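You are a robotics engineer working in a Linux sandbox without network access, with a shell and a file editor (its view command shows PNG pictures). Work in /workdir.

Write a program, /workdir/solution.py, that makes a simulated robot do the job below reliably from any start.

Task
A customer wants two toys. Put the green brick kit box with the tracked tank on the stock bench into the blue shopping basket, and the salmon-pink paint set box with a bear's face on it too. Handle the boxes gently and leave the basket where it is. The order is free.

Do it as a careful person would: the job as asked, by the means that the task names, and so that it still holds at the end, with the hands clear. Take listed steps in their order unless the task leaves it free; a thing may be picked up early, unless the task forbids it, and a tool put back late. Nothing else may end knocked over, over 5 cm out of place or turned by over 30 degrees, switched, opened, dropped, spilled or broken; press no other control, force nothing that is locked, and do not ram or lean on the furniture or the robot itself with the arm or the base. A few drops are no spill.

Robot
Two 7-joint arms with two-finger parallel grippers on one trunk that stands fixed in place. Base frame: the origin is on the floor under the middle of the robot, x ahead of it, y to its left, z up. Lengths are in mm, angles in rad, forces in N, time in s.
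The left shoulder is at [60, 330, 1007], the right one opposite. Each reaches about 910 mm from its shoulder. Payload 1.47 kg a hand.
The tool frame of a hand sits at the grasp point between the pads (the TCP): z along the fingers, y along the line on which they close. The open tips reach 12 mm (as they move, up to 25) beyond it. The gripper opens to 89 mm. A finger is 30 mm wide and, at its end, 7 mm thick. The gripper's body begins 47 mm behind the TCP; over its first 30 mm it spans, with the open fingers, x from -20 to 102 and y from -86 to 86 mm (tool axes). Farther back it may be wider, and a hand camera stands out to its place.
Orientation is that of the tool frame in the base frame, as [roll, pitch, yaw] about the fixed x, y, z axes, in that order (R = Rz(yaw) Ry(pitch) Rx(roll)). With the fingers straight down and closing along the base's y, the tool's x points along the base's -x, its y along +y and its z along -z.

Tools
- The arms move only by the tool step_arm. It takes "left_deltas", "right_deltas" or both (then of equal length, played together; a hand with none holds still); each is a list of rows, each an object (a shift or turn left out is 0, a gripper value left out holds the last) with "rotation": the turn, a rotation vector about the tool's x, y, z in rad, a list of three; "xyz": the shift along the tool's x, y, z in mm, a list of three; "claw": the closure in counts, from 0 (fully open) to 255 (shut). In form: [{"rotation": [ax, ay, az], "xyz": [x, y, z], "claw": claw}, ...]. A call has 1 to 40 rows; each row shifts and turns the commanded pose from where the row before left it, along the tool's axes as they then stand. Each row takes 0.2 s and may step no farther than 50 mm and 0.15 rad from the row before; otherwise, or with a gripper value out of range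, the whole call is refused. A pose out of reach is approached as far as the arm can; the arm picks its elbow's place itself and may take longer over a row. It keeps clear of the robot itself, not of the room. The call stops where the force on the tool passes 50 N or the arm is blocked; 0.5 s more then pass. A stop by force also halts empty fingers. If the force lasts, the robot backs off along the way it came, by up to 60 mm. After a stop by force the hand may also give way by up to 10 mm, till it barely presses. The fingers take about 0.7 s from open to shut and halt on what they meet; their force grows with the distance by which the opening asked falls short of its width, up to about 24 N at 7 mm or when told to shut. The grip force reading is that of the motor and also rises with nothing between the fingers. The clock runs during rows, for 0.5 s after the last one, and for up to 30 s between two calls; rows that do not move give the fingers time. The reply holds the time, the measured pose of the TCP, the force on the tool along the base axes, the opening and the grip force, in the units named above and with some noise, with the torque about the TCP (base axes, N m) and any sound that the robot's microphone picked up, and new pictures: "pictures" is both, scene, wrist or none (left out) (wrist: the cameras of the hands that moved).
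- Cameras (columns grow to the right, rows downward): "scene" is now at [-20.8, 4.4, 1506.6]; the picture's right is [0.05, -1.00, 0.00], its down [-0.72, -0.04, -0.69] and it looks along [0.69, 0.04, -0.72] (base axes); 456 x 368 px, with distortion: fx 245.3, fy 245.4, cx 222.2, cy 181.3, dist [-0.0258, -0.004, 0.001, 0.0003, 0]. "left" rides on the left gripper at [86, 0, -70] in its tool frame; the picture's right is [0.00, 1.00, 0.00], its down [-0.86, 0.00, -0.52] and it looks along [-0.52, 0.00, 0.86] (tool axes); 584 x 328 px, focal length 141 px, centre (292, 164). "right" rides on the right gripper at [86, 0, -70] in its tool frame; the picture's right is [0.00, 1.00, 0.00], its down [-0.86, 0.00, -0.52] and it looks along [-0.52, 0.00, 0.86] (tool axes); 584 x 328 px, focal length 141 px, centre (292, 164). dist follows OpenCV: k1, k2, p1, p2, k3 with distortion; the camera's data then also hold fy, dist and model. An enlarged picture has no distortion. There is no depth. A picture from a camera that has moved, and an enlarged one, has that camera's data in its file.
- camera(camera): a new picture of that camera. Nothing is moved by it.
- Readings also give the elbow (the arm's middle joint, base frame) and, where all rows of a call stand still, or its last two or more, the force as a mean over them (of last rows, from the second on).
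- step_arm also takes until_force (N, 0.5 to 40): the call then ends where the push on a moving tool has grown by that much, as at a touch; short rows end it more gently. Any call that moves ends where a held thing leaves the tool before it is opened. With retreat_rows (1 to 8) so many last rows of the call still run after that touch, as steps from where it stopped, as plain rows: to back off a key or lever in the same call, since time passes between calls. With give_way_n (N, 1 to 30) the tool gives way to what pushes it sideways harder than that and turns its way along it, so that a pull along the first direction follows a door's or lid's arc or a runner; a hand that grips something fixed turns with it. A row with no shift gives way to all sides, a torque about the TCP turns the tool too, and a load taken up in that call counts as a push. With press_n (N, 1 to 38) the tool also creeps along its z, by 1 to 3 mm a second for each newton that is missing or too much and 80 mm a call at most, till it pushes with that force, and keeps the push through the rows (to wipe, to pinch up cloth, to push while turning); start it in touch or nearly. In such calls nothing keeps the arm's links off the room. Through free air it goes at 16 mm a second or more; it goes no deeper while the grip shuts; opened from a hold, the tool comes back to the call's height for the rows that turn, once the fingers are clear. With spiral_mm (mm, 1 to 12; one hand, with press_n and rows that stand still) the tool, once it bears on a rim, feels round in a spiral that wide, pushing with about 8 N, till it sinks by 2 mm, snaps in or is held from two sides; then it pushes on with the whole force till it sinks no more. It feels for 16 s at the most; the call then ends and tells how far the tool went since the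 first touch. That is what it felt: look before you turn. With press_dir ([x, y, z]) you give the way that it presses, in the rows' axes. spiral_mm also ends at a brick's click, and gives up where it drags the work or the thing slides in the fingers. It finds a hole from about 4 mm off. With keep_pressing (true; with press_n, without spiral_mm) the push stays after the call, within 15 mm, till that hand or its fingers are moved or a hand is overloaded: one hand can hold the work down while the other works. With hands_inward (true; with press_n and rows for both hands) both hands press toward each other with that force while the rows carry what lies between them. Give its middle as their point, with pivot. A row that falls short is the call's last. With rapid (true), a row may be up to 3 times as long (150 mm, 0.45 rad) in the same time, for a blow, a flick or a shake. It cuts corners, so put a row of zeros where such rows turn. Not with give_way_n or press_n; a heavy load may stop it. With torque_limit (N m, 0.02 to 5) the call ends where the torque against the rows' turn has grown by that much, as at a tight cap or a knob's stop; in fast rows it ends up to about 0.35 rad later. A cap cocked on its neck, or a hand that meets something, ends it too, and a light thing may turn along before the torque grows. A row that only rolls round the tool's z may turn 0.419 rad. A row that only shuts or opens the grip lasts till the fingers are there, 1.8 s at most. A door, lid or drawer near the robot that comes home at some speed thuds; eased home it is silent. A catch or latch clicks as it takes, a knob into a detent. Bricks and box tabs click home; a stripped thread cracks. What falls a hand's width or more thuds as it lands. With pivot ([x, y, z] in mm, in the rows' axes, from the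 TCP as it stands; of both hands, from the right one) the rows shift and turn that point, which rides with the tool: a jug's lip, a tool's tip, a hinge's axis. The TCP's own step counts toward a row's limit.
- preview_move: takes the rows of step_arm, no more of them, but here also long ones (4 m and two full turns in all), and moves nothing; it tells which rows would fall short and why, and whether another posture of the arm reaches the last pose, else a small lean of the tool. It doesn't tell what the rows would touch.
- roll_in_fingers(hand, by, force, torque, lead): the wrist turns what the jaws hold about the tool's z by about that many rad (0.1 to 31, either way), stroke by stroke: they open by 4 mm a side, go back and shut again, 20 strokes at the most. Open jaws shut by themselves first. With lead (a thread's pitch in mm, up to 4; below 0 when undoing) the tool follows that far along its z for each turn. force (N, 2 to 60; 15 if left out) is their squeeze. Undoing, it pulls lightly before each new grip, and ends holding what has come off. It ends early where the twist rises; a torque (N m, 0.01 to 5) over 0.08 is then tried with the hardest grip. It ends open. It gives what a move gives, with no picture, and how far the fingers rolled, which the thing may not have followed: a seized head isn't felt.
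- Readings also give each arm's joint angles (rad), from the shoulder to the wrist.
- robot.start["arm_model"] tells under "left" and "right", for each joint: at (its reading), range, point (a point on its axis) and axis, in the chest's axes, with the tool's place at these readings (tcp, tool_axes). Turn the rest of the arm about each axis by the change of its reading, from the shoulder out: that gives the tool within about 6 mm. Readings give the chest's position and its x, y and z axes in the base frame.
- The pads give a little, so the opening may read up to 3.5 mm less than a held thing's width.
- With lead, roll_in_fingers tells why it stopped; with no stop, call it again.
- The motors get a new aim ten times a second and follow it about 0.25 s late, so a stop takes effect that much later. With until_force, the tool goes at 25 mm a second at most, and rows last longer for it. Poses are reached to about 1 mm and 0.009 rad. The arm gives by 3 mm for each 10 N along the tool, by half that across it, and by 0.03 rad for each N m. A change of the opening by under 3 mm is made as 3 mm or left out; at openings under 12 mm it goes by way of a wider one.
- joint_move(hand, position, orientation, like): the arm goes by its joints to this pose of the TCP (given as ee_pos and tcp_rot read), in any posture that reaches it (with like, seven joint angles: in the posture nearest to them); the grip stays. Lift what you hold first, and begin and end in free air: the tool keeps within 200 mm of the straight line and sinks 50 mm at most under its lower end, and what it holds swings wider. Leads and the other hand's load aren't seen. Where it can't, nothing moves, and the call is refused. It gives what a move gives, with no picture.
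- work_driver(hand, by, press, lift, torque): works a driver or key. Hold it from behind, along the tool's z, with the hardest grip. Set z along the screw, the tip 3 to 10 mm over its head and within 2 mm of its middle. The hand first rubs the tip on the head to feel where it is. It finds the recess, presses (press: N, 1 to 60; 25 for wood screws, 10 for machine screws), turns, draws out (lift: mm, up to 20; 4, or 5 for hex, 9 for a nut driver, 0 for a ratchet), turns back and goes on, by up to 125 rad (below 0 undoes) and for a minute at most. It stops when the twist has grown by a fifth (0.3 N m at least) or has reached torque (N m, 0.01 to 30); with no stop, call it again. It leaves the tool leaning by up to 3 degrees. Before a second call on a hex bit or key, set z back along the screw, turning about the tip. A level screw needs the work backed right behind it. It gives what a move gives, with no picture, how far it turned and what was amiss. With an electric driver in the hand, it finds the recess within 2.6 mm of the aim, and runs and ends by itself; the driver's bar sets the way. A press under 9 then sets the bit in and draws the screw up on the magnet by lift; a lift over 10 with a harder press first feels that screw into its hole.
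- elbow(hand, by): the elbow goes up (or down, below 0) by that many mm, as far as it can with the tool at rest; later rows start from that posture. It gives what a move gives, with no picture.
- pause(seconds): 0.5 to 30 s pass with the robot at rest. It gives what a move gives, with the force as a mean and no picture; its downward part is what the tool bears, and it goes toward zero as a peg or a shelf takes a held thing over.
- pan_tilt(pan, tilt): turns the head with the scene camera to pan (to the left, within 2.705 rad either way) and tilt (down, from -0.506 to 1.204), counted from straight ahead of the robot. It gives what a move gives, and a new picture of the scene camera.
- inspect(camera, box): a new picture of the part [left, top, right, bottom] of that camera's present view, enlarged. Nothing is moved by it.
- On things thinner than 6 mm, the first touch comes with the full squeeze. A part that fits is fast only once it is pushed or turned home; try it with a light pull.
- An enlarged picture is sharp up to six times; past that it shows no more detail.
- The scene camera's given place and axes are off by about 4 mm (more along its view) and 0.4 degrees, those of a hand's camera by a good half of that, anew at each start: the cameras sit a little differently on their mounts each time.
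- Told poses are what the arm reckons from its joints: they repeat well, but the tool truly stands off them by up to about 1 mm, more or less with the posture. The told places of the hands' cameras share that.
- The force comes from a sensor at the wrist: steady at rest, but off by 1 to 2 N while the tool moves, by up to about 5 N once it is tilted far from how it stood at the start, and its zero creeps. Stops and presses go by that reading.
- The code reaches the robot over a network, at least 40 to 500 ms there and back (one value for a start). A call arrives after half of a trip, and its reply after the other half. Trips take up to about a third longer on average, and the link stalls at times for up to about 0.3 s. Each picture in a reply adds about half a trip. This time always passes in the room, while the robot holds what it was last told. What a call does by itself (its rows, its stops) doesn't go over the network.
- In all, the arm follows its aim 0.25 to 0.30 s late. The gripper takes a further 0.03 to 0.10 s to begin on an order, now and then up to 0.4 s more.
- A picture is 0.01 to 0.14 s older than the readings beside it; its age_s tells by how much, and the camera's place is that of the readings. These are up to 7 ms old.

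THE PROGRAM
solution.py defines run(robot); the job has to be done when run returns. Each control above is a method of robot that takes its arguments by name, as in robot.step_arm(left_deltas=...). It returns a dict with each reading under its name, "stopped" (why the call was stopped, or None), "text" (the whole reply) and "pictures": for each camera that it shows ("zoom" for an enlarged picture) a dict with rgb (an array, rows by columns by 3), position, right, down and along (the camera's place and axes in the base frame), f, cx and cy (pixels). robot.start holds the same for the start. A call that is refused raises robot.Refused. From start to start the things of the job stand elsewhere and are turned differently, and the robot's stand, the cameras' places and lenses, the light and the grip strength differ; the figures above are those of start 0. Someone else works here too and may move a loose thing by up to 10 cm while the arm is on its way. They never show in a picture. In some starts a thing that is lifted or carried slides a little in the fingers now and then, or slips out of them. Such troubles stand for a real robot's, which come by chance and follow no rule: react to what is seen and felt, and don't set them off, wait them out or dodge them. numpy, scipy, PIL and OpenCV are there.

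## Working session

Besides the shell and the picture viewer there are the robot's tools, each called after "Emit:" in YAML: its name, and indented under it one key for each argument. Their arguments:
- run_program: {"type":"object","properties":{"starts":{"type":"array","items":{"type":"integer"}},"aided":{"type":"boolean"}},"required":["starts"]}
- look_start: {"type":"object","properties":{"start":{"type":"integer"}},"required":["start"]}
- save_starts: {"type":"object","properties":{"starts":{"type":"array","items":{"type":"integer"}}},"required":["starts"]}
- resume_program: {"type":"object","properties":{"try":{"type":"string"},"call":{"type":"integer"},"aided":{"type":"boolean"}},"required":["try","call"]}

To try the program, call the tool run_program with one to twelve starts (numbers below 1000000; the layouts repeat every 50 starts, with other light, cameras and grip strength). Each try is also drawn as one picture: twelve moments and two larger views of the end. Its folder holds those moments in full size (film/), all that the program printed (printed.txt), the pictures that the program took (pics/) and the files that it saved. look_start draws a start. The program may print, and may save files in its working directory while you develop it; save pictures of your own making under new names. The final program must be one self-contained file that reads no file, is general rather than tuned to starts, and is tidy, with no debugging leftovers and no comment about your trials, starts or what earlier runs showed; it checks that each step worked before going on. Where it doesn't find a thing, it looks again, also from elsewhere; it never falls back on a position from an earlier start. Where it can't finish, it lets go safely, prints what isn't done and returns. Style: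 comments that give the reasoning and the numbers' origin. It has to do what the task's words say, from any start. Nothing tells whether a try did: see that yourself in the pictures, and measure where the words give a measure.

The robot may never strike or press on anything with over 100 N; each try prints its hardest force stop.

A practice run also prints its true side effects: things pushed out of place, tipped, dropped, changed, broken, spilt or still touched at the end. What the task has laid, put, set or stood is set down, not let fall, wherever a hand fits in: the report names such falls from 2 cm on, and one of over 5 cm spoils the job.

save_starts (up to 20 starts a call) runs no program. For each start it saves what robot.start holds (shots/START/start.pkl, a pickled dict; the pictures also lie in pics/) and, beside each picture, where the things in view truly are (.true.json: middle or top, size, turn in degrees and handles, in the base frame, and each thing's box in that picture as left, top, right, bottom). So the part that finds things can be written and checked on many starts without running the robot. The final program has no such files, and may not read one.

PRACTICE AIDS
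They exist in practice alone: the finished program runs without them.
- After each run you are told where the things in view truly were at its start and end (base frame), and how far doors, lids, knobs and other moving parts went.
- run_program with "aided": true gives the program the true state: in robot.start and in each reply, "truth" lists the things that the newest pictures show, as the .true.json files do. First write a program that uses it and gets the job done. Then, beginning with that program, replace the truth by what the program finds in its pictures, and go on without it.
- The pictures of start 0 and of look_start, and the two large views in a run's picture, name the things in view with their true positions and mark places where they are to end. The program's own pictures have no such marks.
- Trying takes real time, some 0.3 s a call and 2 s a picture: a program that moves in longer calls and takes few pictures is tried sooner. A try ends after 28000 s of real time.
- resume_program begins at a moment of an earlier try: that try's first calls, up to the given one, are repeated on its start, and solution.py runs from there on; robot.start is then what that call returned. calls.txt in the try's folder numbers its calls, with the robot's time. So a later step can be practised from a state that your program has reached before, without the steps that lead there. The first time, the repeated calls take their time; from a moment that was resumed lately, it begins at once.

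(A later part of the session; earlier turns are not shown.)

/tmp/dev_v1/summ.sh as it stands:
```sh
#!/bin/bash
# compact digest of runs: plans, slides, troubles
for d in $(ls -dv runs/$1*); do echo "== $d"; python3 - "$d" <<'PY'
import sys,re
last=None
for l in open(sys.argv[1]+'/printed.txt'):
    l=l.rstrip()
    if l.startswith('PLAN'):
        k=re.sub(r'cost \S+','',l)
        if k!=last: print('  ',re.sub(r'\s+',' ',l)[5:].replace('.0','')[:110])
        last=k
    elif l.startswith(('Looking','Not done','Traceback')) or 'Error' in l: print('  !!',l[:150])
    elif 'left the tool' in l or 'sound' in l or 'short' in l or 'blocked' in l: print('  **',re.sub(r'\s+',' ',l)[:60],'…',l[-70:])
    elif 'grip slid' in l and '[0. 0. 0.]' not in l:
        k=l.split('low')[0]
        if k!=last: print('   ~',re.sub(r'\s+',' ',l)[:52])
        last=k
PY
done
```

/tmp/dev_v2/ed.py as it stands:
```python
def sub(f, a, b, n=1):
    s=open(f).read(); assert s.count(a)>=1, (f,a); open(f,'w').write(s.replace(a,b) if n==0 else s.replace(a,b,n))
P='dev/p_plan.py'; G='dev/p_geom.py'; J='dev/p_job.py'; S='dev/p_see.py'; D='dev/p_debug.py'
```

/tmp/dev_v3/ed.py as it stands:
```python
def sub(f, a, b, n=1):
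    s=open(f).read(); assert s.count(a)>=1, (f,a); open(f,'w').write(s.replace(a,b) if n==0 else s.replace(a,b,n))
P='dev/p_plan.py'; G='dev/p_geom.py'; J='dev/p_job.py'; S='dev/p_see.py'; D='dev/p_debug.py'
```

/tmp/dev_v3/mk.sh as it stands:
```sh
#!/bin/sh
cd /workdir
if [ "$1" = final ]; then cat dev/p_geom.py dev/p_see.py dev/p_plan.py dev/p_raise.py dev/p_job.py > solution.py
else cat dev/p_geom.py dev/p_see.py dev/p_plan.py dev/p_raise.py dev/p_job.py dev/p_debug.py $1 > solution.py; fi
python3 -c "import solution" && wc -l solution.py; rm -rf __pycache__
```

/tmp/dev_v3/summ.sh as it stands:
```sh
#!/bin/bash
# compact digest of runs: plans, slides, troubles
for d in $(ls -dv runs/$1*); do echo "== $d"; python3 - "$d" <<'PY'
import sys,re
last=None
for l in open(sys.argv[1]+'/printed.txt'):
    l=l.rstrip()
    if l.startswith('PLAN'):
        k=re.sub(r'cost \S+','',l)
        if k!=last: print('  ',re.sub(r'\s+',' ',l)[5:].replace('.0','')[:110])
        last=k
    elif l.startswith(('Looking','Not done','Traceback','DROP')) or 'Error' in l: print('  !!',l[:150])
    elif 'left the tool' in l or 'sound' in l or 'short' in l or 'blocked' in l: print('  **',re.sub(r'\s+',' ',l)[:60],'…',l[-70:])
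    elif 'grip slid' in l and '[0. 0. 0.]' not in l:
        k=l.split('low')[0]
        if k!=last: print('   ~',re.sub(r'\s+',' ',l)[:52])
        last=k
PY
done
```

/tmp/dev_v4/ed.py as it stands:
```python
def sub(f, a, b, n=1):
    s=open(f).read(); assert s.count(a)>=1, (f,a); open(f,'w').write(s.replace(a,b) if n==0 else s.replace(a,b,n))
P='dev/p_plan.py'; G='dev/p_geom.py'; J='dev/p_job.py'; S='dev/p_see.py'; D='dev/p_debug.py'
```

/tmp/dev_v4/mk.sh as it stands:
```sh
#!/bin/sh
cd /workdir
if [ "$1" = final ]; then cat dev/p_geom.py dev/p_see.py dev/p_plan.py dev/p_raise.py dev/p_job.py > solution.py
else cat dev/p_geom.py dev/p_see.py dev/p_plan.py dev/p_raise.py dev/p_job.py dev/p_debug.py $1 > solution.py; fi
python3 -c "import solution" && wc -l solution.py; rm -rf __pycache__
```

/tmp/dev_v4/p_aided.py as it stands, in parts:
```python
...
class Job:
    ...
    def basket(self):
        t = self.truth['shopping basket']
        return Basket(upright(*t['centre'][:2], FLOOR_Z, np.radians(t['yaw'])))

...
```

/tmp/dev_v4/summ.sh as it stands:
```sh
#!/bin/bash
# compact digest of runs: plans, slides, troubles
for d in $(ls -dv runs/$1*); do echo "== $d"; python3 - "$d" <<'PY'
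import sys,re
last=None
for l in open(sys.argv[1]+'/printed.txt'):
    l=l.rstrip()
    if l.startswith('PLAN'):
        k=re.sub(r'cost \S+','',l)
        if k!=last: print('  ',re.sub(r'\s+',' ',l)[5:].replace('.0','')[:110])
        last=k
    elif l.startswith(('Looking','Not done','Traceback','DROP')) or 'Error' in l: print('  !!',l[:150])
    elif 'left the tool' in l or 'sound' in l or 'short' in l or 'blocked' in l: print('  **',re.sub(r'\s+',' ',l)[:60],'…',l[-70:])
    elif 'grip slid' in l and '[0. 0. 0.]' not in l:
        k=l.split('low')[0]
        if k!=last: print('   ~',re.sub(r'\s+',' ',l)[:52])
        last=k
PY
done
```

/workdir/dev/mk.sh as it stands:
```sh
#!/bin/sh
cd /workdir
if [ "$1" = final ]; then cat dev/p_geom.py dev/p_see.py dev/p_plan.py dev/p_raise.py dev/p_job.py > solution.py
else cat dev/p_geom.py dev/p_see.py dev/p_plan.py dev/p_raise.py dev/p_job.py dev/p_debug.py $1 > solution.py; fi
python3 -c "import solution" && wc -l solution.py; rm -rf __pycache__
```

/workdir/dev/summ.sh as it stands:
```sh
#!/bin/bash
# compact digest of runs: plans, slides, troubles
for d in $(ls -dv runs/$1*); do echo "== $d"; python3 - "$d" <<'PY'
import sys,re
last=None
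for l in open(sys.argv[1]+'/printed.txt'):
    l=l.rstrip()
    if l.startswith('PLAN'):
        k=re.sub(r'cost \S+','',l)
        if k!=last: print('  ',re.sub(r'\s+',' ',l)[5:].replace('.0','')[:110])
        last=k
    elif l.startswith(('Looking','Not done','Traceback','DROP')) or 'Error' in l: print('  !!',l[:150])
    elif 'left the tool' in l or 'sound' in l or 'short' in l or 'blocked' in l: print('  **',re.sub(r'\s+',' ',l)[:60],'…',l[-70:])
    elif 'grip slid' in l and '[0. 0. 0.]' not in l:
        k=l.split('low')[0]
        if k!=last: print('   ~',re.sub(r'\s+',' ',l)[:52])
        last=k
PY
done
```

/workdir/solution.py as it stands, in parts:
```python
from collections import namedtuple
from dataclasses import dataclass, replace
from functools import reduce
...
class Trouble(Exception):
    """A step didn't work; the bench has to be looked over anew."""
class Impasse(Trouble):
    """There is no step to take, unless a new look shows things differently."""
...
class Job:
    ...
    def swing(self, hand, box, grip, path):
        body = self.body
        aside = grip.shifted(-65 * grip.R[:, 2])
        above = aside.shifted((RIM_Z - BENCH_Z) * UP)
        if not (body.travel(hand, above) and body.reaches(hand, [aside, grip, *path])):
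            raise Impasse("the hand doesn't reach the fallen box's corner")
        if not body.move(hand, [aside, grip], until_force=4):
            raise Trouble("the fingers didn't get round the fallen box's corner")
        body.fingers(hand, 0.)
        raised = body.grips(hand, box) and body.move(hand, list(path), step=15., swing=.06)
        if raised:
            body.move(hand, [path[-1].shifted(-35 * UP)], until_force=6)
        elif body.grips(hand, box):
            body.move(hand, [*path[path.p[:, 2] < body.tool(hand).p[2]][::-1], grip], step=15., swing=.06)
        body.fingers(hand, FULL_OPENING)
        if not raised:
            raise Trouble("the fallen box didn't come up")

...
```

Emit:
resume_program:
  try: "034_start257"
  call: 17
  aided: true

```text
start 257: the program ran to its end; ended at 1135 s after 294 calls; force stops 0; side effects: hand pink was pushed out of place; picture: runs/040_start257/film.png
truly, at the start (base frame, mm): brick kit box middle [478.0, -302.0, 900.0], turned -141.0 degrees; shopping basket middle [878.0, 14.0, 908.0], turned 88.0 degrees; craft kit box middle [458.0, 249.0, 905.0], turned 170.0 degrees
truly, at the end (base frame, mm): brick kit box middle [415.0, -254.0, 940.0], turned -114.0 degrees; shopping basket middle [878.0, 14.0, 908.0], turned 88.0 degrees; craft kit box middle [872.0, 132.0, 908.0], turned 177.0 degrees
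truly, parts that move: left basket handle turns from 0 (shut) to 97 (open) degrees: -0 at the start, -0 to -0 on the way, -0 at the end; right basket handle turns from 0 (shut) to 97 (open) degrees: -0 at the start, -0 to -0 on the way, -0 at the end; left bench cupboard door turns from 0 (shut) to 108 (open) degrees: 0 at the start, 0 to 0 on the way, 0 at the end; top bench drawer unit drawer slides from 0 (shut) to 475 (open) mm: 0 at the start, 0 to 0 on the way, 0 at the end
```

```bash
cd /workdir && dev/summ.sh 040 | cut -c1-170; grep SURVEY runs/040_start257/printed.txt | cut -c1-170
```

```text
== runs/040_start257
   push [ 564.7 -404.6 830. ] yaw 39.3 tilt 0 h60 edge 298 now inf push 10 (array([ 673.8, -493. , 855.7]), array
   push [ 370.9 -290.7 830. ] yaw 78.1 tilt 0 h60 edge 300 now 0.2 push 5.1 (array([ 502.9, -318.7, 850. ]), arra
  !! Looking again: the fingers didn't get round the fallen box's corner
   push [ 370.9 -291.6 830. ] yaw 78.5 tilt 0 h60 edge 300 now 0.3 push 5.1 (array([ 503.2, -318.5, 850. ]), arra
  !! Looking again: the fingers didn't get round the fallen box's corner
   push [ 371.7 -292.7 830. ] yaw 78 tilt 0 h60 edge 301 now 0.1 push 5.1 (array([ 503.7, -320.8, 850. ]), array(
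  !! Looking again: the fingers didn't get round the fallen box's corner
   push [ 371.4 -289.6 830. ] yaw 78.8 tilt 0 h60 edge 300 now 0.7 push 5.1 (array([ 503.8, -315.9, 850. ]), arra
  !! Looking again: the fingers didn't get round the fallen box's corner
   push [ 370.6 -293.2 830. ] yaw 78.9 tilt 0 h60 edge 300 now 0.5 push 5.1 (array([ 503.1, -319.1, 850. ]), arra
  !! Looking again: the fingers didn't get round the fallen box's corner
   push [ 371.5 -290. 830. ] yaw 78.1 tilt 0 h60 edge 300 now 0.3 push 5.1 (array([ 503.6, -317.9, 850. ]), array
  !! Looking again: the fingers didn't get round the fallen box's corner
   push [ 370.7 -292.5 830. ] yaw -102.1 tilt 0 h60 edge 300 now 0.1 push 5.1 (array([ 502.7, -320.7, 850. ]), ar
  !! Looking again: the fingers didn't get round the fallen box's corner
   push [ 363.7 -287.9 830. ] yaw -15.6 tilt 0 h60 edge 300 now 0 push 5.1 (array([ 493.7, -324.2, 850. ]), array
  !! Looking again: the fallen box didn't come up
   push [ 382.2 -250. 830. ] yaw -18.8 tilt 0 h60 edge 301 now 0.3 push 5.3 (array([ 528.2, -239.8, 850. ]), arra
  !! Looking again: the fingers didn't get round the fallen box's corner
   push [ 388.5 -257.9 830. ] yaw 73 tilt 0 h60 edge 300 now 6.1 push 5.3 (array([ 517.6, -297.3, 850. ]), array(
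   push [ 374.5 -252. 830. ] yaw 75.2 tilt 0 h60 edge 301 now 0 push 5.1 (array([ 505. , -286.5, 850. ]), array([
  !! Looking again: the fingers didn't get round the fallen box's corner
   push [ 348.3 -256.2 830. ] yaw 66.5 tilt 0 h60 edge 300 now 1.9 push 6.6 (array([376.8, -77.8, 850. ]), array(
  !! Looking again: the fingers didn't get round the fallen box's corner
   push [ 349.3 -255.2 830. ] yaw 65.4 tilt 0 h60 edge 300 now 2.4 push 7 (array([381.3, -77.3, 850. ]), array([ 
  !! Looking again: the fingers didn't get round the fallen box's corner
   push [ 347.8 -256.4 830. ] yaw 66.3 tilt 0 h60 edge 300 now 2 push 6.8 (array([376.9, -78. , 850. ]), array([ 
   green right cost 5.1/9.6 tilt 53 [-36. 0. 277.] askew 0 [[0, 0, 0], [0, 20, 0]] [-64. -0.] -45
  !! Looking again: the brick kit box didn't come up
   salmon left cost 2.2/8.7 tilt 28 [-43. 0. 191.] askew 0 [[0, 0, 0], [0, 20, 0]] [119. 10.] -90
  ** 258 1034.1 l lift<advance [411, 255, 1080] F [-0.2, 0.6, -1. … e held thing left the tool; the commanded pose is now the measured one
  !! Looking again: the paint set box slipped out
   salmon left cost 2.1/8.7 tilt 28 [-43. 0. 191.] askew 0 [[0, 0, 0], [0, 20, 0]] [-119. -10.] 90
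   ~  grip slid [-0.1 -0. 3.2] turn -1.5 low 1061 [ 833.9
  !! Not done: the brick kit box is not in the basket.
SURVEY basket [875.8  15.3 803. ] yaw 87.6 tilt 0 | green [ 564.7 -404.6  830. ] yaw 39.3 tilt 90 h200 | salmon [454.7 248.4 905. ] yaw -9.2 tilt 0 h210
SURVEY basket [875.7  15.3 803. ] yaw -92.3 tilt 0 | green [ 370.9 -290.7  830. ] yaw 78.1 tilt 90 h200 | salmon [456.  250.2 905. ] yaw -9.4 tilt 0 h210
SURVEY basket [875.9  15.3 803. ] yaw -92.4 tilt 0 | green [ 370.9 -291.6  830. ] yaw 78.5 tilt 90 h200 | salmon [456.3 250.6 905. ] yaw -10.7 tilt 0 h210
SURVEY basket [875.5  15.2 803. ] yaw 87.6 tilt 0 | green [ 371.7 -292.7  830. ] yaw 78.0 tilt 90 h200 | salmon [453.5 248.7 905. ] yaw -8.8 tilt 0 h210
SURVEY basket [875.6  15.2 803. ] yaw 87.7 tilt 0 | green [ 371.4 -289.6  830. ] yaw 78.8 tilt 90 h200 | salmon [455.3 248.7 905. ] yaw -9.1 tilt 0 h210
SURVEY basket [876.3  15.1 803. ] yaw 87.7 tilt 0 | green [ 370.6 -293.2  830. ] yaw 78.9 tilt 90 h200 | salmon [452.9 248.2 905. ] yaw -8.8 tilt 0 h210
SURVEY basket [876.   15.2 803. ] yaw -92.4 tilt 0 | green [ 371.5 -290.   830. ] yaw 78.1 tilt 90 h200 | salmon [453.6 248.1 905. ] yaw -9.3 tilt 0 h210
SURVEY basket [875.9  15.1 803. ] yaw 87.7 tilt 0 | green [ 370.7 -292.5  830. ] yaw -102.1 tilt 90 h200 | salmon [455.3 249.8 905. ] yaw -11.0 tilt 0 h210
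SURVEY basket [876.1  15.4 803. ] yaw -92.4 tilt 0 | green [ 363.7 -287.9  846.7] yaw -15.6 tilt 97 h280 | salmon [454.5 249.4 905. ] yaw -10.6 tilt 0 h210
SURVEY basket [875.9  15.2 803. ] yaw 87.6 tilt 0 | green [ 382.2 -250.   846.1] yaw -18.8 tilt 97 h280 | salmon [455.8 250.2 905. ] yaw -10.6 tilt 0 h210
SURVEY basket [876.   15.3 803. ] yaw 87.6 tilt 0 | green [ 388.5 -257.9  830. ] yaw 73.0 tilt 90 h200 | salmon [455.  250.1 905. ] yaw -9.6 tilt 0 h210
SURVEY basket [875.8  15.1 803. ] yaw 87.6 tilt 0 | green [ 374.5 -252.   830. ] yaw 75.2 tilt 90 h200 | salmon [454.6 249.3 905. ] yaw -8.9 tilt 0 h210
SURVEY basket [875.9  15.2 803. ] yaw 87.6 tilt 0 | green [ 348.3 -256.2  830. ] yaw 66.5 tilt 90 h200 | salmon [456.7 250.4 905. ] yaw -11.2 tilt 0 h210
SURVEY basket [875.4  15.4 803. ] yaw 87.6 tilt 0 | green [ 349.3 -255.2  830. ] yaw 65.4 tilt 90 h200 | salmon [457.3 250.  905. ] yaw -9.4 tilt 0 h210
SURVEY basket [875.8  15.5 803. ] yaw 87.6 tilt 0 | green [ 347.8 -256.4  830. ] yaw 66.3 tilt 90 h200 | salmon [456.  249.7 905. ] yaw -9.6 tilt 0 h210
SURVEY basket [876.   15.4 803. ] yaw 87.6 tilt 0 | green [ 413.1 -257.5  940.9] yaw -24.5 tilt 2 h280 | salmon [457.8 250.3 905. ] yaw -10.7 tilt 0 h210
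SURVEY basket [874.1  14.3 803. ] yaw 87.4 tilt 0 | green [ 401.4 -253.3  940. ] yaw -25.3 tilt 0 h280 | salmon [454.5 247.9 905. ] yaw -9.5 tilt 0 h210
SURVEY basket [874.3  13.7 803. ] yaw -92.7 tilt 0 | green [ 403.5 -254.   940. ] yaw -24.9 tilt 0 h280 | salmon [455.1 247.2 905. ] yaw -10.0 tilt 0 h210
SURVEY basket [874.2  14.3 803. ] yaw 87.5 tilt 0 | green [ 401.5 -252.3  940. ] yaw -24.7 tilt 0 h280 | salmon [870. 133. 905.] yaw -3.5 tilt 0 h210
```

View /workdir/runs/040_start257/film.png

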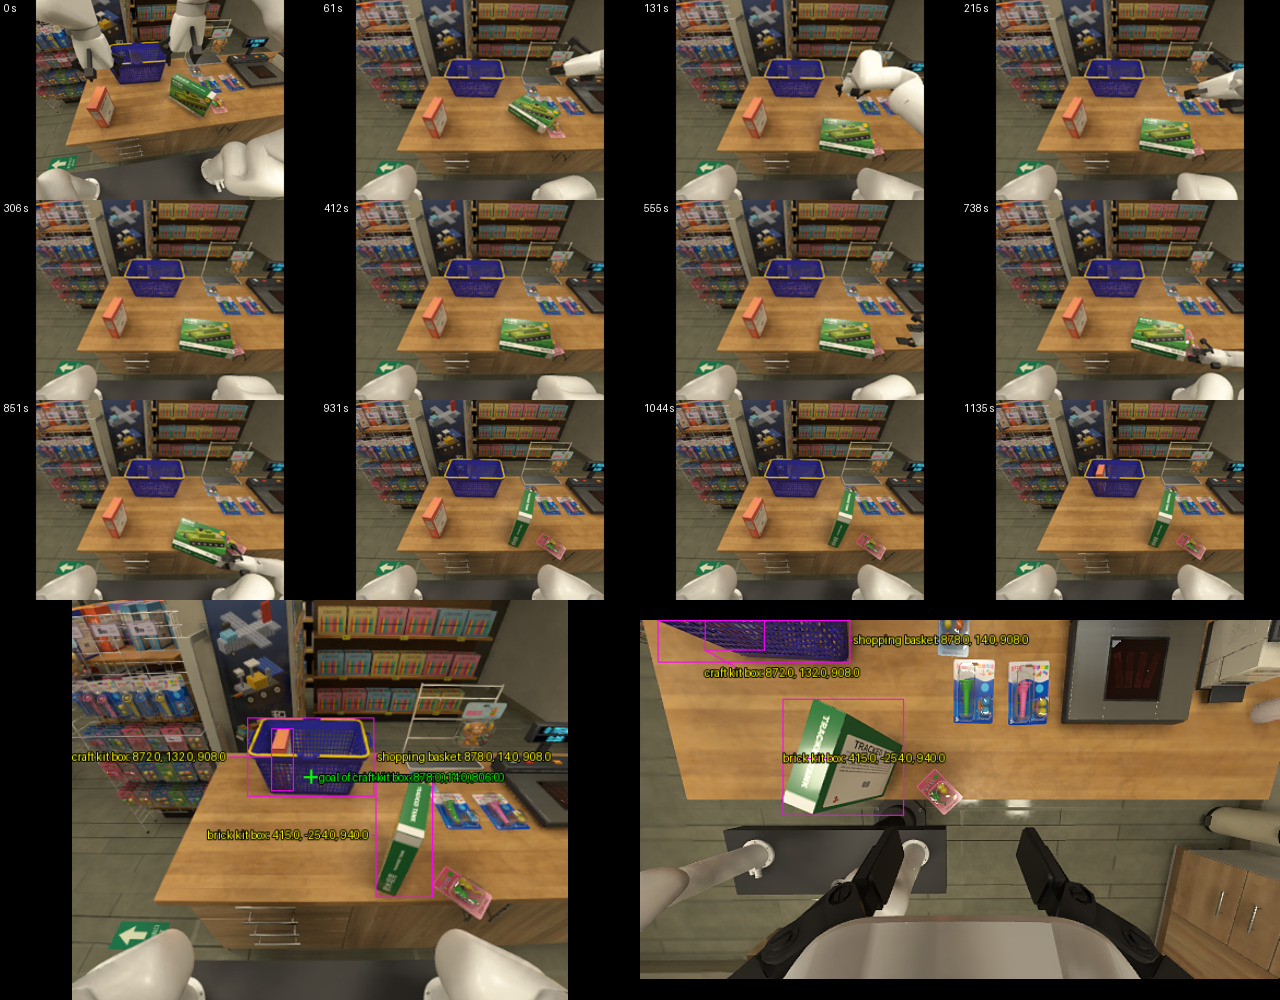

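```bash
cd /workdir && python3 - <<'E'
import sys; sys.path.insert(0,'dev')
from ed import *
sub(J,'''raise Trouble("the fingers didn't get round the fallen box's corner")''','''raise Impasse("the fingers don't get round the fallen box's corner")''')
sub(G,'from collections import namedtuple\n','''"""Puts the brick kit box and the paint set box into the shopping basket.

The program looks, takes one step, and looks again, until it sees both boxes in the
basket. A step either carries a standing box there or helps a fallen one up, so a box
that was moved or has slipped out is dealt with wherever it is found next.
"""
from collections import namedtuple
''')
E
dev/mk.sh final; awk 'length>120{print FILENAME": "FNR": "length}' solution.py; python3 -m pyflakes solution.py 2>&1 | head -3
python3 - <<'E'
import ast,re
src=open('/workdir/solution.py').read(); t=ast.parse(src)
names=set()
for n in ast.walk(t):
    if isinstance(n,(ast.FunctionDef,ast.ClassDef)): names.add(n.name)
for n in t.body:
    if isinstance(n,ast.Assign):
        for x in ast.walk(n.targets[0]):
            if isinstance(x,ast.Name): names.add(x.id)
    if isinstance(n,(ast.Import,ast.ImportFrom)):
        for a in n.names: names.add(a.asname or a.name)
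print([k for k in names if len(re.findall(r'\b'+k+r'\b',src))<2])
E
grep -n -i -E "truth|start [0-9]|trial|tried|earlier|debug|pickle|open\(" solution.py; sed -n 15,26p runs/034_start257/calls.txt | head -1; grep -n "didn't come up" -B14 runs/040_start257/printed.txt | grep -v truth | tail -16 | cut -c1-220
```

```text
1289 solution.py
python3.13: No module named pyflakes
['__getitem__', '__matmul__', '__len__']
398:    # Goods on the shelves have these colours too, so the best few places are tried.
15 56.1 s camera
181-128  570.6 r fingers<swing<stand_up<adv [251, -383, 830] F [0.4, 0.7, 1.1] w 88.8 0.1 el [-80, -540, 1165] q7 -0.8 
182:Looking again: the fallen box didn't come up
--
325-229  968.7 r fingers<approach<advance   [337, -219, 1176] F [-0.1, -0.5, 0.0] w 84.0 0.1 el [-187, -182, 1080] q7 0.4 
326-230  969.9 r approach<advance           [356, -226, 1136] F [-0.1, -0.3, -0.2] w 84.0 0.0 el [-188, -181, 1074] q7 0.4 
327-231  973.1 r approach<advance           [381, -238, 1077] F [-0.1, 0.0, -0.1] w 84.0 0.0 el [-188, -183, 1081] q7 0.4 
329-        agree 0.95 green 1v [ 413.1 -257.5  940.9] yaw -24.5 tilt 2 h280
330-233  975.3 r fingers<lift<advance       [381, -238, 1078] F [0.2, 0.0, -0.3] w 59.2 28.2 el [-188, -183, 1081] q7 0.4 
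332-        grip slid [0. 0. 0.] turn 0.0 low 801 [ 414.2 -253.1  940.6] yaw -24.4 tilt 0 h280
333-235  977.5 r lift<advance               [382, -239, 1093] F [0.3, -0.4, 2.2] w 59.2 27.9 el [-184, -179, 1086] q7 0.4 
334-236  978.6 r set_down<put_back          [382, -239, 1093] F [-0.1, 0.4, -0.3] w 59.2 28.5 el [-184, -178, 1083] q7 0.4 stopped in row 1 (right hand): the force on the tool changed by as much as was asked; the command
335-237  979.7 r set_down<put_back          [382, -238, 1093] F [-0.6, -0.2, -0.4] w 59.2 28.1 el [-184, -178, 1084] q7 0.4 stopped in row 1 (right hand): the force on the tool changed by as much as was asked; the comman
336-238  980.8 r fingers<let_go<set_down<pu [382, -238, 1093] F [0.0, 0.0, -0.7] w 72.2 0.0 el [-183, -177, 1086] q7 0.4 
337-239  982.4 r withdraw<let_go<set_down<p [358, -228, 1147] F [0.2, 0.1, -0.4] w 72.2 0.1 el [-185, -179, 1084] q7 0.4 
338-240  983.3 r withdraw<let_go<set_down<p [358, -227, 1147] F [0.6, -0.2, -0.2] w 72.2 0.0 el [-185, -179, 1084] q7 0.4 
339:Looking again: the brick kit box didn't come up
```

Emit:
run_program:
  starts: [20,21,22,23,24,25,26,27,28,29]

```text
start 20: the program ran to its end; ended at 174 s after 60 calls; force stops 0; side effects: none; picture: runs/041_start20/film.png
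truly, at the start (base frame, mm): brick kit box middle [560.0, -403.0, 900.0], turned 17.0 degrees; shopping basket middle [577.0, -52.0, 908.0], turned -1.0 degrees; craft kit box middle [555.0, 304.0, 905.0], turned -138.0 degrees; left basket handle middle [411.0, -51.0, 1021.0], turned to -0.0 degrees (shut 0.0, open 97.0); right basket handle middle [743.0, -54.0, 1021.0], turned to -0.0 degrees (shut 0.0, open 97.0)
truly, at the end (base frame, mm): brick kit box middle [577.0, -87.0, 903.0], turned -1.0 degrees; shopping basket middle [577.0, -52.0, 908.0], turned -1.0 degrees; craft kit box middle [517.0, 1.0, 908.0], turned 179.0 degrees
truly, parts that move: left basket handle turns from 0 (shut) to 97 (open) degrees: -0 at the start, -0 to -0 on the way, -0 at the end; right basket handle turns from 0 (shut) to 97 (open) degrees: -0 at the start, -0 to -0 on the way, -0 at the end; top bench drawer unit drawer slides from 0 (shut) to 475 (open) mm: 0 at the start, 0 to 0 on the way, 0 at the end

start 21: the program ran to its end; ended at 183 s after 60 calls; force stops 0; side effects: none; picture: runs/041_start21/film.png
truly, at the start (base frame, mm): brick kit box middle [788.0, -295.0, 900.0], turned 161.0 degrees; shopping basket middle [650.0, -50.0, 908.0], turned 0.0 degrees; craft kit box middle [551.0, 190.0, 905.0], turned 154.0 degrees; left basket handle middle [484.0, -50.0, 1021.0], turned to -0.0 degrees (shut 0.0, open 97.0)
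truly, at the end (base frame, mm): brick kit box middle [653.0, -102.0, 903.0], turned -180.0 degrees; shopping basket middle [650.0, -50.0, 908.0], turned 0.0 degrees; craft kit box middle [589.0, -9.0, 908.0], turned 180.0 degrees
truly, parts that move: left basket handle turns from 0 (shut) to 97 (open) degrees: -0 at the start, -0 to -0 on the way, -0 at the end; right basket handle turns from 0 (shut) to 97 (open) degrees: -0 at the start, -0 to -0 on the way, -0 at the end; top bench drawer unit drawer slides from 0 (shut) to 475 (open) mm: 0 at the start, 0 to 0 on the way, 0 at the end; second bench drawer unit drawer slides from 0 (shut) to 475 (open) mm: 0 at the start, 0 to 0 on the way, 0 at the end

start 22: the program ran to its end; ended at 293 s after 94 calls; force stops 0; side effects: none; picture: runs/041_start22/film.png
truly, at the start (base frame, mm): brick kit box middle [681.0, -223.0, 900.0], turned -7.0 degrees; shopping basket middle [650.0, 0.0, 908.0], turned 0.0 degrees; craft kit box middle [848.0, 262.0, 905.0], turned 68.0 degrees; left basket handle middle [484.0, 0.0, 1021.0], turned to -0.0 degrees (shut 0.0, open 97.0)
truly, at the end (base frame, mm): brick kit box middle [649.0, -35.0, 903.0], turned -8.0 degrees; shopping basket middle [650.0, 0.0, 908.0], turned 0.0 degrees; craft kit box middle [713.0, 48.0, 908.0], turned 0.0 degrees
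truly, parts that move: left basket handle turns from 0 (shut) to 97 (open) degrees: -0 at the start, -0 to -0 on the way, -0 at the end; right basket handle turns from 0 (shut) to 97 (open) degrees: -0 at the start, -0 to -0 on the way, -0 at the end; top bench drawer unit drawer slides from 0 (shut) to 475 (open) mm: 0 at the start, 0 to 0 on the way, 0 at the end
Looking again: the brick kit box slipped out
Looking again: the brick kit box slipped out

start 23: the program ran to its end; ended at 182 s after 60 calls; force stops 0; side effects: none; picture: runs/041_start23/film.png
truly, at the start (base frame, mm): brick kit box middle [863.0, -431.0, 900.0], turned 174.0 degrees; shopping basket middle [650.0, -100.0, 908.0], turned 0.0 degrees; craft kit box middle [638.0, 176.0, 905.0], turned -2.0 degrees; left basket handle middle [484.0, -100.0, 1021.0], turned to -0.0 degrees (shut 0.0, open 97.0)
truly, at the end (base frame, mm): brick kit box middle [657.0, -133.0, 903.0], turned -172.0 degrees; shopping basket middle [650.0, -100.0, 908.0], turned 0.0 degrees; craft kit box middle [593.0, -49.0, 908.0], turned 0.0 degrees
truly, parts that move: left basket handle turns from 0 (shut) to 97 (open) degrees: -0 at the start, -0 to -0 on the way, -0 at the end; right basket handle turns from 0 (shut) to 97 (open) degrees: -0 at the start, -0 to -0 on the way, -0 at the end; top bench drawer unit drawer slides from 0 (shut) to 475 (open) mm: 0 at the start, 0 to 0 on the way, 0 at the end

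start 24: the program ran to its end; ended at 247 s after 79 calls; force stops 0; side effects: none; picture: runs/041_start24/film.png
truly, at the start (base frame, mm): brick kit box middle [468.0, -377.0, 900.0], turned 157.0 degrees; shopping basket middle [836.0, -31.0, 908.0], turned -174.0 degrees; craft kit box middle [567.0, 251.0, 905.0], turned -31.0 degrees; right basket handle middle [671.0, -47.0, 1021.0], turned to -0.0 degrees (shut 0.0, open 97.0)
truly, at the end (base frame, mm): brick kit box middle [836.0, -61.0, 903.0], turned -167.0 degrees; shopping basket middle [836.0, -31.0, 908.0], turned -174.0 degrees; craft kit box middle [754.0, 11.0, 908.0], turned 7.0 degrees
truly, parts that move: right basket handle turns from 0 (shut) to 97 (open) degrees: -0 at the start, -0 to -0 on the way, -0 at the end; left basket handle turns from 0 (shut) to 97 (open) degrees: -0 at the start, -0 to -0 on the way, -0 at the end; top bench drawer unit drawer slides from 0 (shut) to 475 (open) mm: 0 at the start, 0 to 0 on the way, 0 at the end
Looking again: the brick kit box lies where it can't be stood up
Looking again: the brick kit box lies where it can't be stood up

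start 25: the program ran to its end; ended at 184 s after 60 calls; force stops 0; side effects: none; picture: runs/041_start25/film.png
truly, at the start (base frame, mm): brick kit box middle [875.0, -382.0, 900.0], turned -10.0 degrees; shopping basket middle [728.0, 18.0, 908.0], turned 170.0 degrees; craft kit box middle [569.0, 363.0, 905.0], turned 76.0 degrees; right basket handle middle [565.0, 48.0, 1021.0], turned to -0.0 degrees (shut 0.0, open 97.0)
truly, at the end (base frame, mm): brick kit box middle [715.0, -17.0, 903.0], turned -11.0 degrees; shopping basket middle [728.0, 18.0, 908.0], turned 169.0 degrees; craft kit box middle [677.0, 82.0, 908.0], turned -10.0 degrees
truly, parts that move: right basket handle turns from 0 (shut) to 97 (open) degrees: -0 at the start, -0 to -0 on the way, -0 at the end; left basket handle turns from 0 (shut) to 97 (open) degrees: -0 at the start, -0 to -0 on the way, -0 at the end; top bench drawer unit drawer slides from 0 (shut) to 475 (open) mm: 0 at the start, 0 to 0 on the way, 0 at the end

start 26: the program ran to its end; ended at 178 s after 60 calls; force stops 0; side effects: none; picture: runs/041_start26/film.png
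truly, at the start (base frame, mm): brick kit box middle [743.0, -292.0, 900.0], turned -29.0 degrees; shopping basket middle [558.0, -24.0, 908.0], turned 1.0 degrees; craft kit box middle [528.0, 324.0, 905.0], turned 19.0 degrees; left basket handle middle [392.0, -28.0, 1021.0], turned to -0.0 degrees (shut 0.0, open 97.0)
truly, at the end (base frame, mm): brick kit box middle [565.0, -52.0, 903.0], turned 9.0 degrees; shopping basket middle [558.0, -24.0, 908.0], turned 1.0 degrees; craft kit box middle [481.0, 28.0, 908.0], turned 1.0 degrees
truly, parts that move: left basket handle turns from 0 (shut) to 97 (open) degrees: -0 at the start, -0 to -0 on the way, -0 at the end; right basket handle turns from 0 (shut) to 97 (open) degrees: -0 at the start, -0 to -0 on the way, -0 at the end; top bench drawer unit drawer slides from 0 (shut) to 475 (open) mm: 0 at the start, 0 to 0 on the way, 0 at the end

start 27: the program ran to its end; ended at 443 s after 145 calls; force stops 0; side effects: none; picture: runs/041_start27/film.png
truly, at the start (base frame, mm): brick kit box middle [547.0, -451.0, 900.0], turned -173.0 degrees; shopping basket middle [634.0, -175.0, 908.0], turned -15.0 degrees; craft kit box middle [546.0, 194.0, 905.0], turned 151.0 degrees; left basket handle middle [474.0, -132.0, 1021.0], turned to -0.0 degrees (shut 0.0, open 97.0)
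truly, at the end (base frame, mm): brick kit box middle [628.0, -212.0, 903.0], turned 172.0 degrees; shopping basket middle [634.0, -175.0, 908.0], turned -15.0 degrees; craft kit box middle [591.0, -107.0, 908.0], turned 165.0 degrees
truly, parts that move: left basket handle turns from 0 (shut) to 97 (open) degrees: -0 at the start, -0 to -0 on the way, -0 at the end; right basket handle turns from 0 (shut) to 97 (open) degrees: -0 at the start, -0 to -0 on the way, -0 at the end; top bench drawer unit drawer slides from 0 (shut) to 475 (open) mm: 0 at the start, 0 to 0 on the way, 0 at the end
Looking again: the brick kit box didn't come up
Looking again: the brick kit box slipped out
Looking again: the brick kit box slipped out
Looking again: the brick kit box slipped out

start 28: the program ran to its end; ended at 291 s after 103 calls; force stops 0; side effects: none; picture: runs/041_start28/film.png
truly, at the start (base frame, mm): brick kit box middle [647.0, -307.0, 900.0], turned 178.0 degrees; shopping basket middle [671.0, 49.0, 908.0], turned 144.0 degrees; craft kit box middle [596.0, 442.0, 905.0], turned 5.0 degrees; right basket handle middle [538.0, 147.0, 1021.0], turned to -0.0 degrees (shut 0.0, open 97.0)
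truly, at the end (base frame, mm): brick kit box middle [652.0, 16.0, 903.0], turned 150.0 degrees; shopping basket middle [671.0, 49.0, 908.0], turned 144.0 degrees; craft kit box middle [652.0, 129.0, 908.0], turned -37.0 degrees
truly, parts that move: right basket handle turns from 0 (shut) to 97 (open) degrees: -0 at the start, -0 to -0 on the way, -0 at the end; left basket handle turns from 0 (shut) to 97 (open) degrees: -0 at the start, -0 to -0 on the way, -0 at the end; top bench drawer unit drawer slides from 0 (shut) to 475 (open) mm: 0 at the start, 0 to 0 on the way, 0 at the end
Looking again: the paint set box slipped out
Looking again: the paint set box slipped out

start 29: the program ran to its end; ended at 184 s after 60 calls; force stops 0; side effects: none; picture: runs/041_start29/film.png
truly, at the start (base frame, mm): brick kit box middle [423.0, -291.0, 900.0], turned 10.0 degrees; shopping basket middle [644.0, 26.0, 908.0], turned -3.0 degrees; craft kit box middle [531.0, 328.0, 905.0], turned -112.0 degrees; left basket handle middle [478.0, 35.0, 1021.0], turned to -0.0 degrees (shut 0.0, open 97.0)
truly, at the end (base frame, mm): brick kit box middle [646.0, -10.0, 903.0], turned 5.0 degrees; shopping basket middle [644.0, 26.0, 908.0], turned -3.0 degrees; craft kit box middle [589.0, 82.0, 908.0], turned 178.0 degrees
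truly, parts that move: left basket handle turns from 0 (shut) to 97 (open) degrees: -0 at the start, -0 to -0 on the way, -0 at the end; right basket handle turns from 0 (shut) to 97 (open) degrees: -0 at the start, -0 to -0 on the way, -0 at the end; top bench drawer unit drawer slides from 0 (shut) to 475 (open) mm: 0 at the start, 0 to 0 on the way, 0 at the end
```

View /workdir/runs/041_start24/film.png

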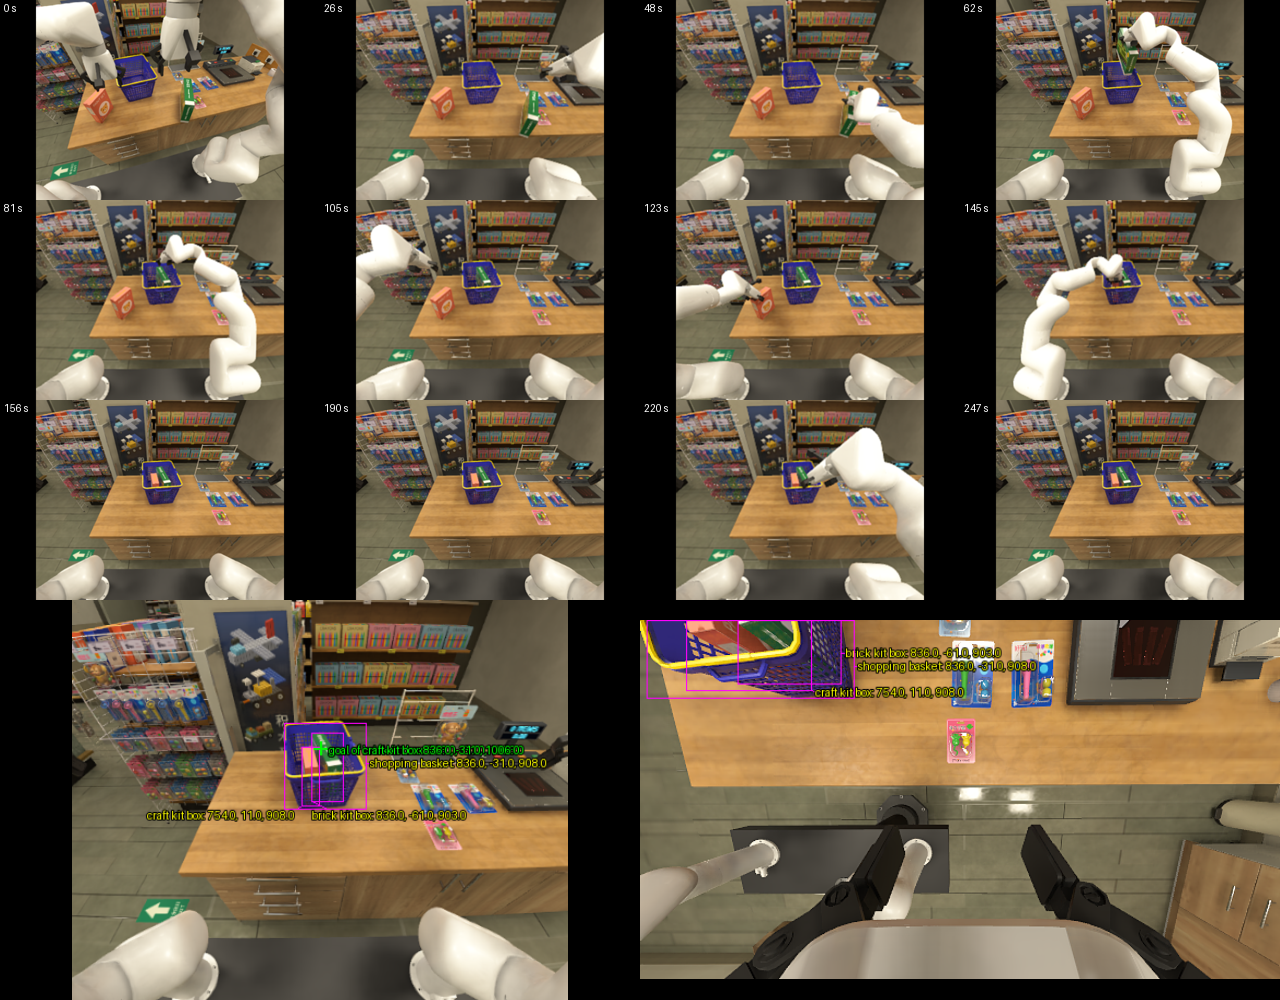

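```bash
cd /workdir && ls runs/041_start24/pics | head -60; head -30 runs/041_start24/calls.txt; cat runs/041_start24/pics/$(ls runs/041_start24/pics | grep json | sed -n 5p); cat dev/base.py | head -50; cat dev/t_srv.py
```

```text
000_left.json
000_left.png
000_right.json
000_right.png
000_scene.json
000_scene.png
004_scene.json
004_scene.png
006_right.json
006_right.png
009_right.json
009_right.png
012_right.json
012_right.png
017_right.json
017_right.png
019_right.json
019_right.png
023_right.json
023_right.png
026_right.json
026_right.png
027_scene.json
027_scene.png
028_right.json
028_right.png
039_scene.json
039_scene.png
041_left.json
041_left.png
044_left.json
044_left.png
047_left.json
047_left.png
051_left.json
051_left.png
054_left.json
054_left.png
057_left.json
057_left.png
060_left.json
060_left.png
061_scene.json
061_scene.png
062_left.json
062_left.png
072_scene.json
072_scene.png
074_left.json
074_left.png
078_right.json
078_right.png
081_right.json
081_right.png
083_scene.json
083_scene.png
085_right.json
085_right.png
088_right.json
088_right.png
1 3.1 s joint_move
2 6.0 s joint_move
3 7.2 s pan_tilt
4 12.0 s step_arm
5 12.0 s camera
6 26.4 s step_arm
7 26.5 s camera
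8 42.8 s step_arm
9 42.9 s camera
10 44.0 s step_arm
11 45.0 s step_arm
12 48.2 s step_arm
13 48.3 s camera
14 50.6 s step_arm
15 50.7 s camera
16 52.1 s step_arm
17 55.5 s step_arm
18 55.6 s camera
19 61.0 s step_arm
20 61.1 s camera
21 61.7 s camera
22 61.9 s camera
23 75.6 s step_arm
24 77.4 s step_arm
25 78.8 s step_arm
26 79.8 s step_arm
27 80.8 s step_arm
28 85.2 s step_arm
29 86.4 s joint_move
30 87.4 s pan_tilt
{"position": [757.3, -63.6, 1338.9], "right": [0.3526, -0.9357, 0.0014], "down": [-0.9236, -0.3483, -0.1596], "along": [0.1498, 0.055, -0.9871], "f": 141.1, "cx": 292.0, "cy": 164.0, "age_s": 0.026}import numpy as np, cv2, pickle
from scipy.spatial.transform import Rotation as Rot

def pose_of(r, hand):
    return np.array(r[hand+'_ee_pos'], float), Rot.from_euler('xyz', r[hand+'_tcp_rot']).as_matrix()

def rows_to(p0, R0, p1, R1, step=40., turn=0.12, n=None):
    rv = Rot.from_matrix(R0.T @ R1).as_rotvec()
    if n is None:
        n = max(1, int(np.ceil(max(np.linalg.norm(p1-p0)/step, np.linalg.norm(rv)/turn))))
    rows=[]; R=R0
    for i in range(n):
        rows.append({'xyz': (R.T@(p1-p0)/n).tolist(), 'rotation': (rv/n).tolist()})
        R = R @ Rot.from_rotvec(rv/n).as_matrix()
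    return rows

def tool(yaw, tilt):
    # camera side (tool x) toward yaw, fingers leaning toward yaw by tilt
    u=np.array([np.cos(yaw),np.sin(yaw),0]); up=np.array([0,0,1.])
    z=np.sin(tilt)*u-np.cos(tilt)*up; x=np.cos(tilt)*u+np.sin(tilt)*up
    return np.column_stack([x,np.cross(z,x),z])

class B:
    def __init__(s, robot):
        s.robot=robot; s.r=robot.start
    def go(s, hand, p, R=None, step=40., turn=0.12, **kw):
        p0,R0=pose_of(s.r,hand)
        rows=rows_to(p0,R0,np.array(p,float),R0 if R is None else R,step,turn)
        while rows:
            s.r=s.robot.step_arm(**{hand+'_deltas':rows[:40]},**kw); rows=rows[40:]
            if s.r['stopped']: print('STOP',s.r['stopped']); break
        return s.r
    def claw(s,hand,c,n=1):
        s.r=s.robot.step_arm(**{hand+'_deltas':[{'claw':c}]*n}); return s.r
    def show(s,hand,tag=''):
        r=s.r
        print(tag, 't',r['clock'],'p',r[hand+'_ee_pos'],'F',r[hand+'_wrist_force'],'T',r[hand+'_ft_torque'],'w',r[hand+'_grip_width'],'ff',r[hand+'_finger_force'],'q',r[hand+'_joint angles'])
# every logged survey with a fallen box, and the first two of each run: found pose against the truth
import sys; sys.path.insert(0,'dev')
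from t_see import *
if os.environ.get('SEE'): exec(open(os.environ['SEE']).read())
from multiprocessing import Pool
cv2.setNumThreads(1)
def sets_of(L,n):
    if n[:3] in('012','013') and len(L)>5 and list(L[-1]['pictures'])==['scene']: return [[L[-4],L[-3]],[L[-4],L[-2]]]
    out=[]
    for i,a in enumerate(L[:-1]):
        if a['tag'].startswith('look_with_head') and 'survey' in L[i+1]['tag']:
            out.append(L[i:i+2])
            if i+2<len(L) and L[i+2]['tag'].startswith('look_from_above<survey'): out.append(L[i:i+3])
    return out
def work(f):
    L=pickle.load(open(f,'rb')); W=woods(L); n=f.split('/')[-2]; out=[]; seen=set(); plain=0
    for es in sets_of(L,n):
        T=es[-1]['truth']; vs=None
        for toy in NAME:
            t=T[NAME[toy]]; key=(toy.name,len(es),tuple(np.round(np.array(t['centre'])/15)))
            if key in seen or (t['tilt']<3 and (plain>=int(os.environ.get('NS',4)) or 16<=int(n[:3])<=28)): continue
            seen.add(key); plain+=t['tilt']<3
            if vs is None:
                vs=[View(p,W.get(c)) for e in es for c,p in e['pictures'].items()]
                k=find_basket(vs[0]); k,_=fit_handles(handle_points(vs[1]),k.pose,25.,.08)
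            box=find_box(vs,toy,k); d=np.full(3,999.) if box is None else box.middle-t['centre']
            out.append((f"{n[:3]}_{n[9:]} {es[-1]['n']} {len(es)}v {toy.colour[0]} tilt {t['tilt']} in={int(k.beyond_wall(np.array(t['centre']))<0)}",t['tilt'],d,0 if box is None else agreement(vs,box,k),box is not None and box.stands))
    return out
if __name__=='__main__':
    fs=sorted(sum((glob.glob(p) for p in sys.argv[1:]),[]))
    R=sum(Pool(2).map(work,fs,1),[])
    for name,rs in (('upright',[r for r in R if r[1]<3]),('fallen',[r for r in R if r[1]>=3])):
        D=np.array([r[2] for r in rs]).reshape(-1,3); bad=np.abs(D).max(1)>14
        print(name,len(rs),'rms',np.sqrt((D[~bad]**2).mean(0)),'agree',np.sort([r[3] for r in rs])[:6].round(2).tolist())
        for r,b in zip(rs,bad):
            if b: print('   ',r[0],r[2].round(),'%.2f'%r[3],r[4])
```

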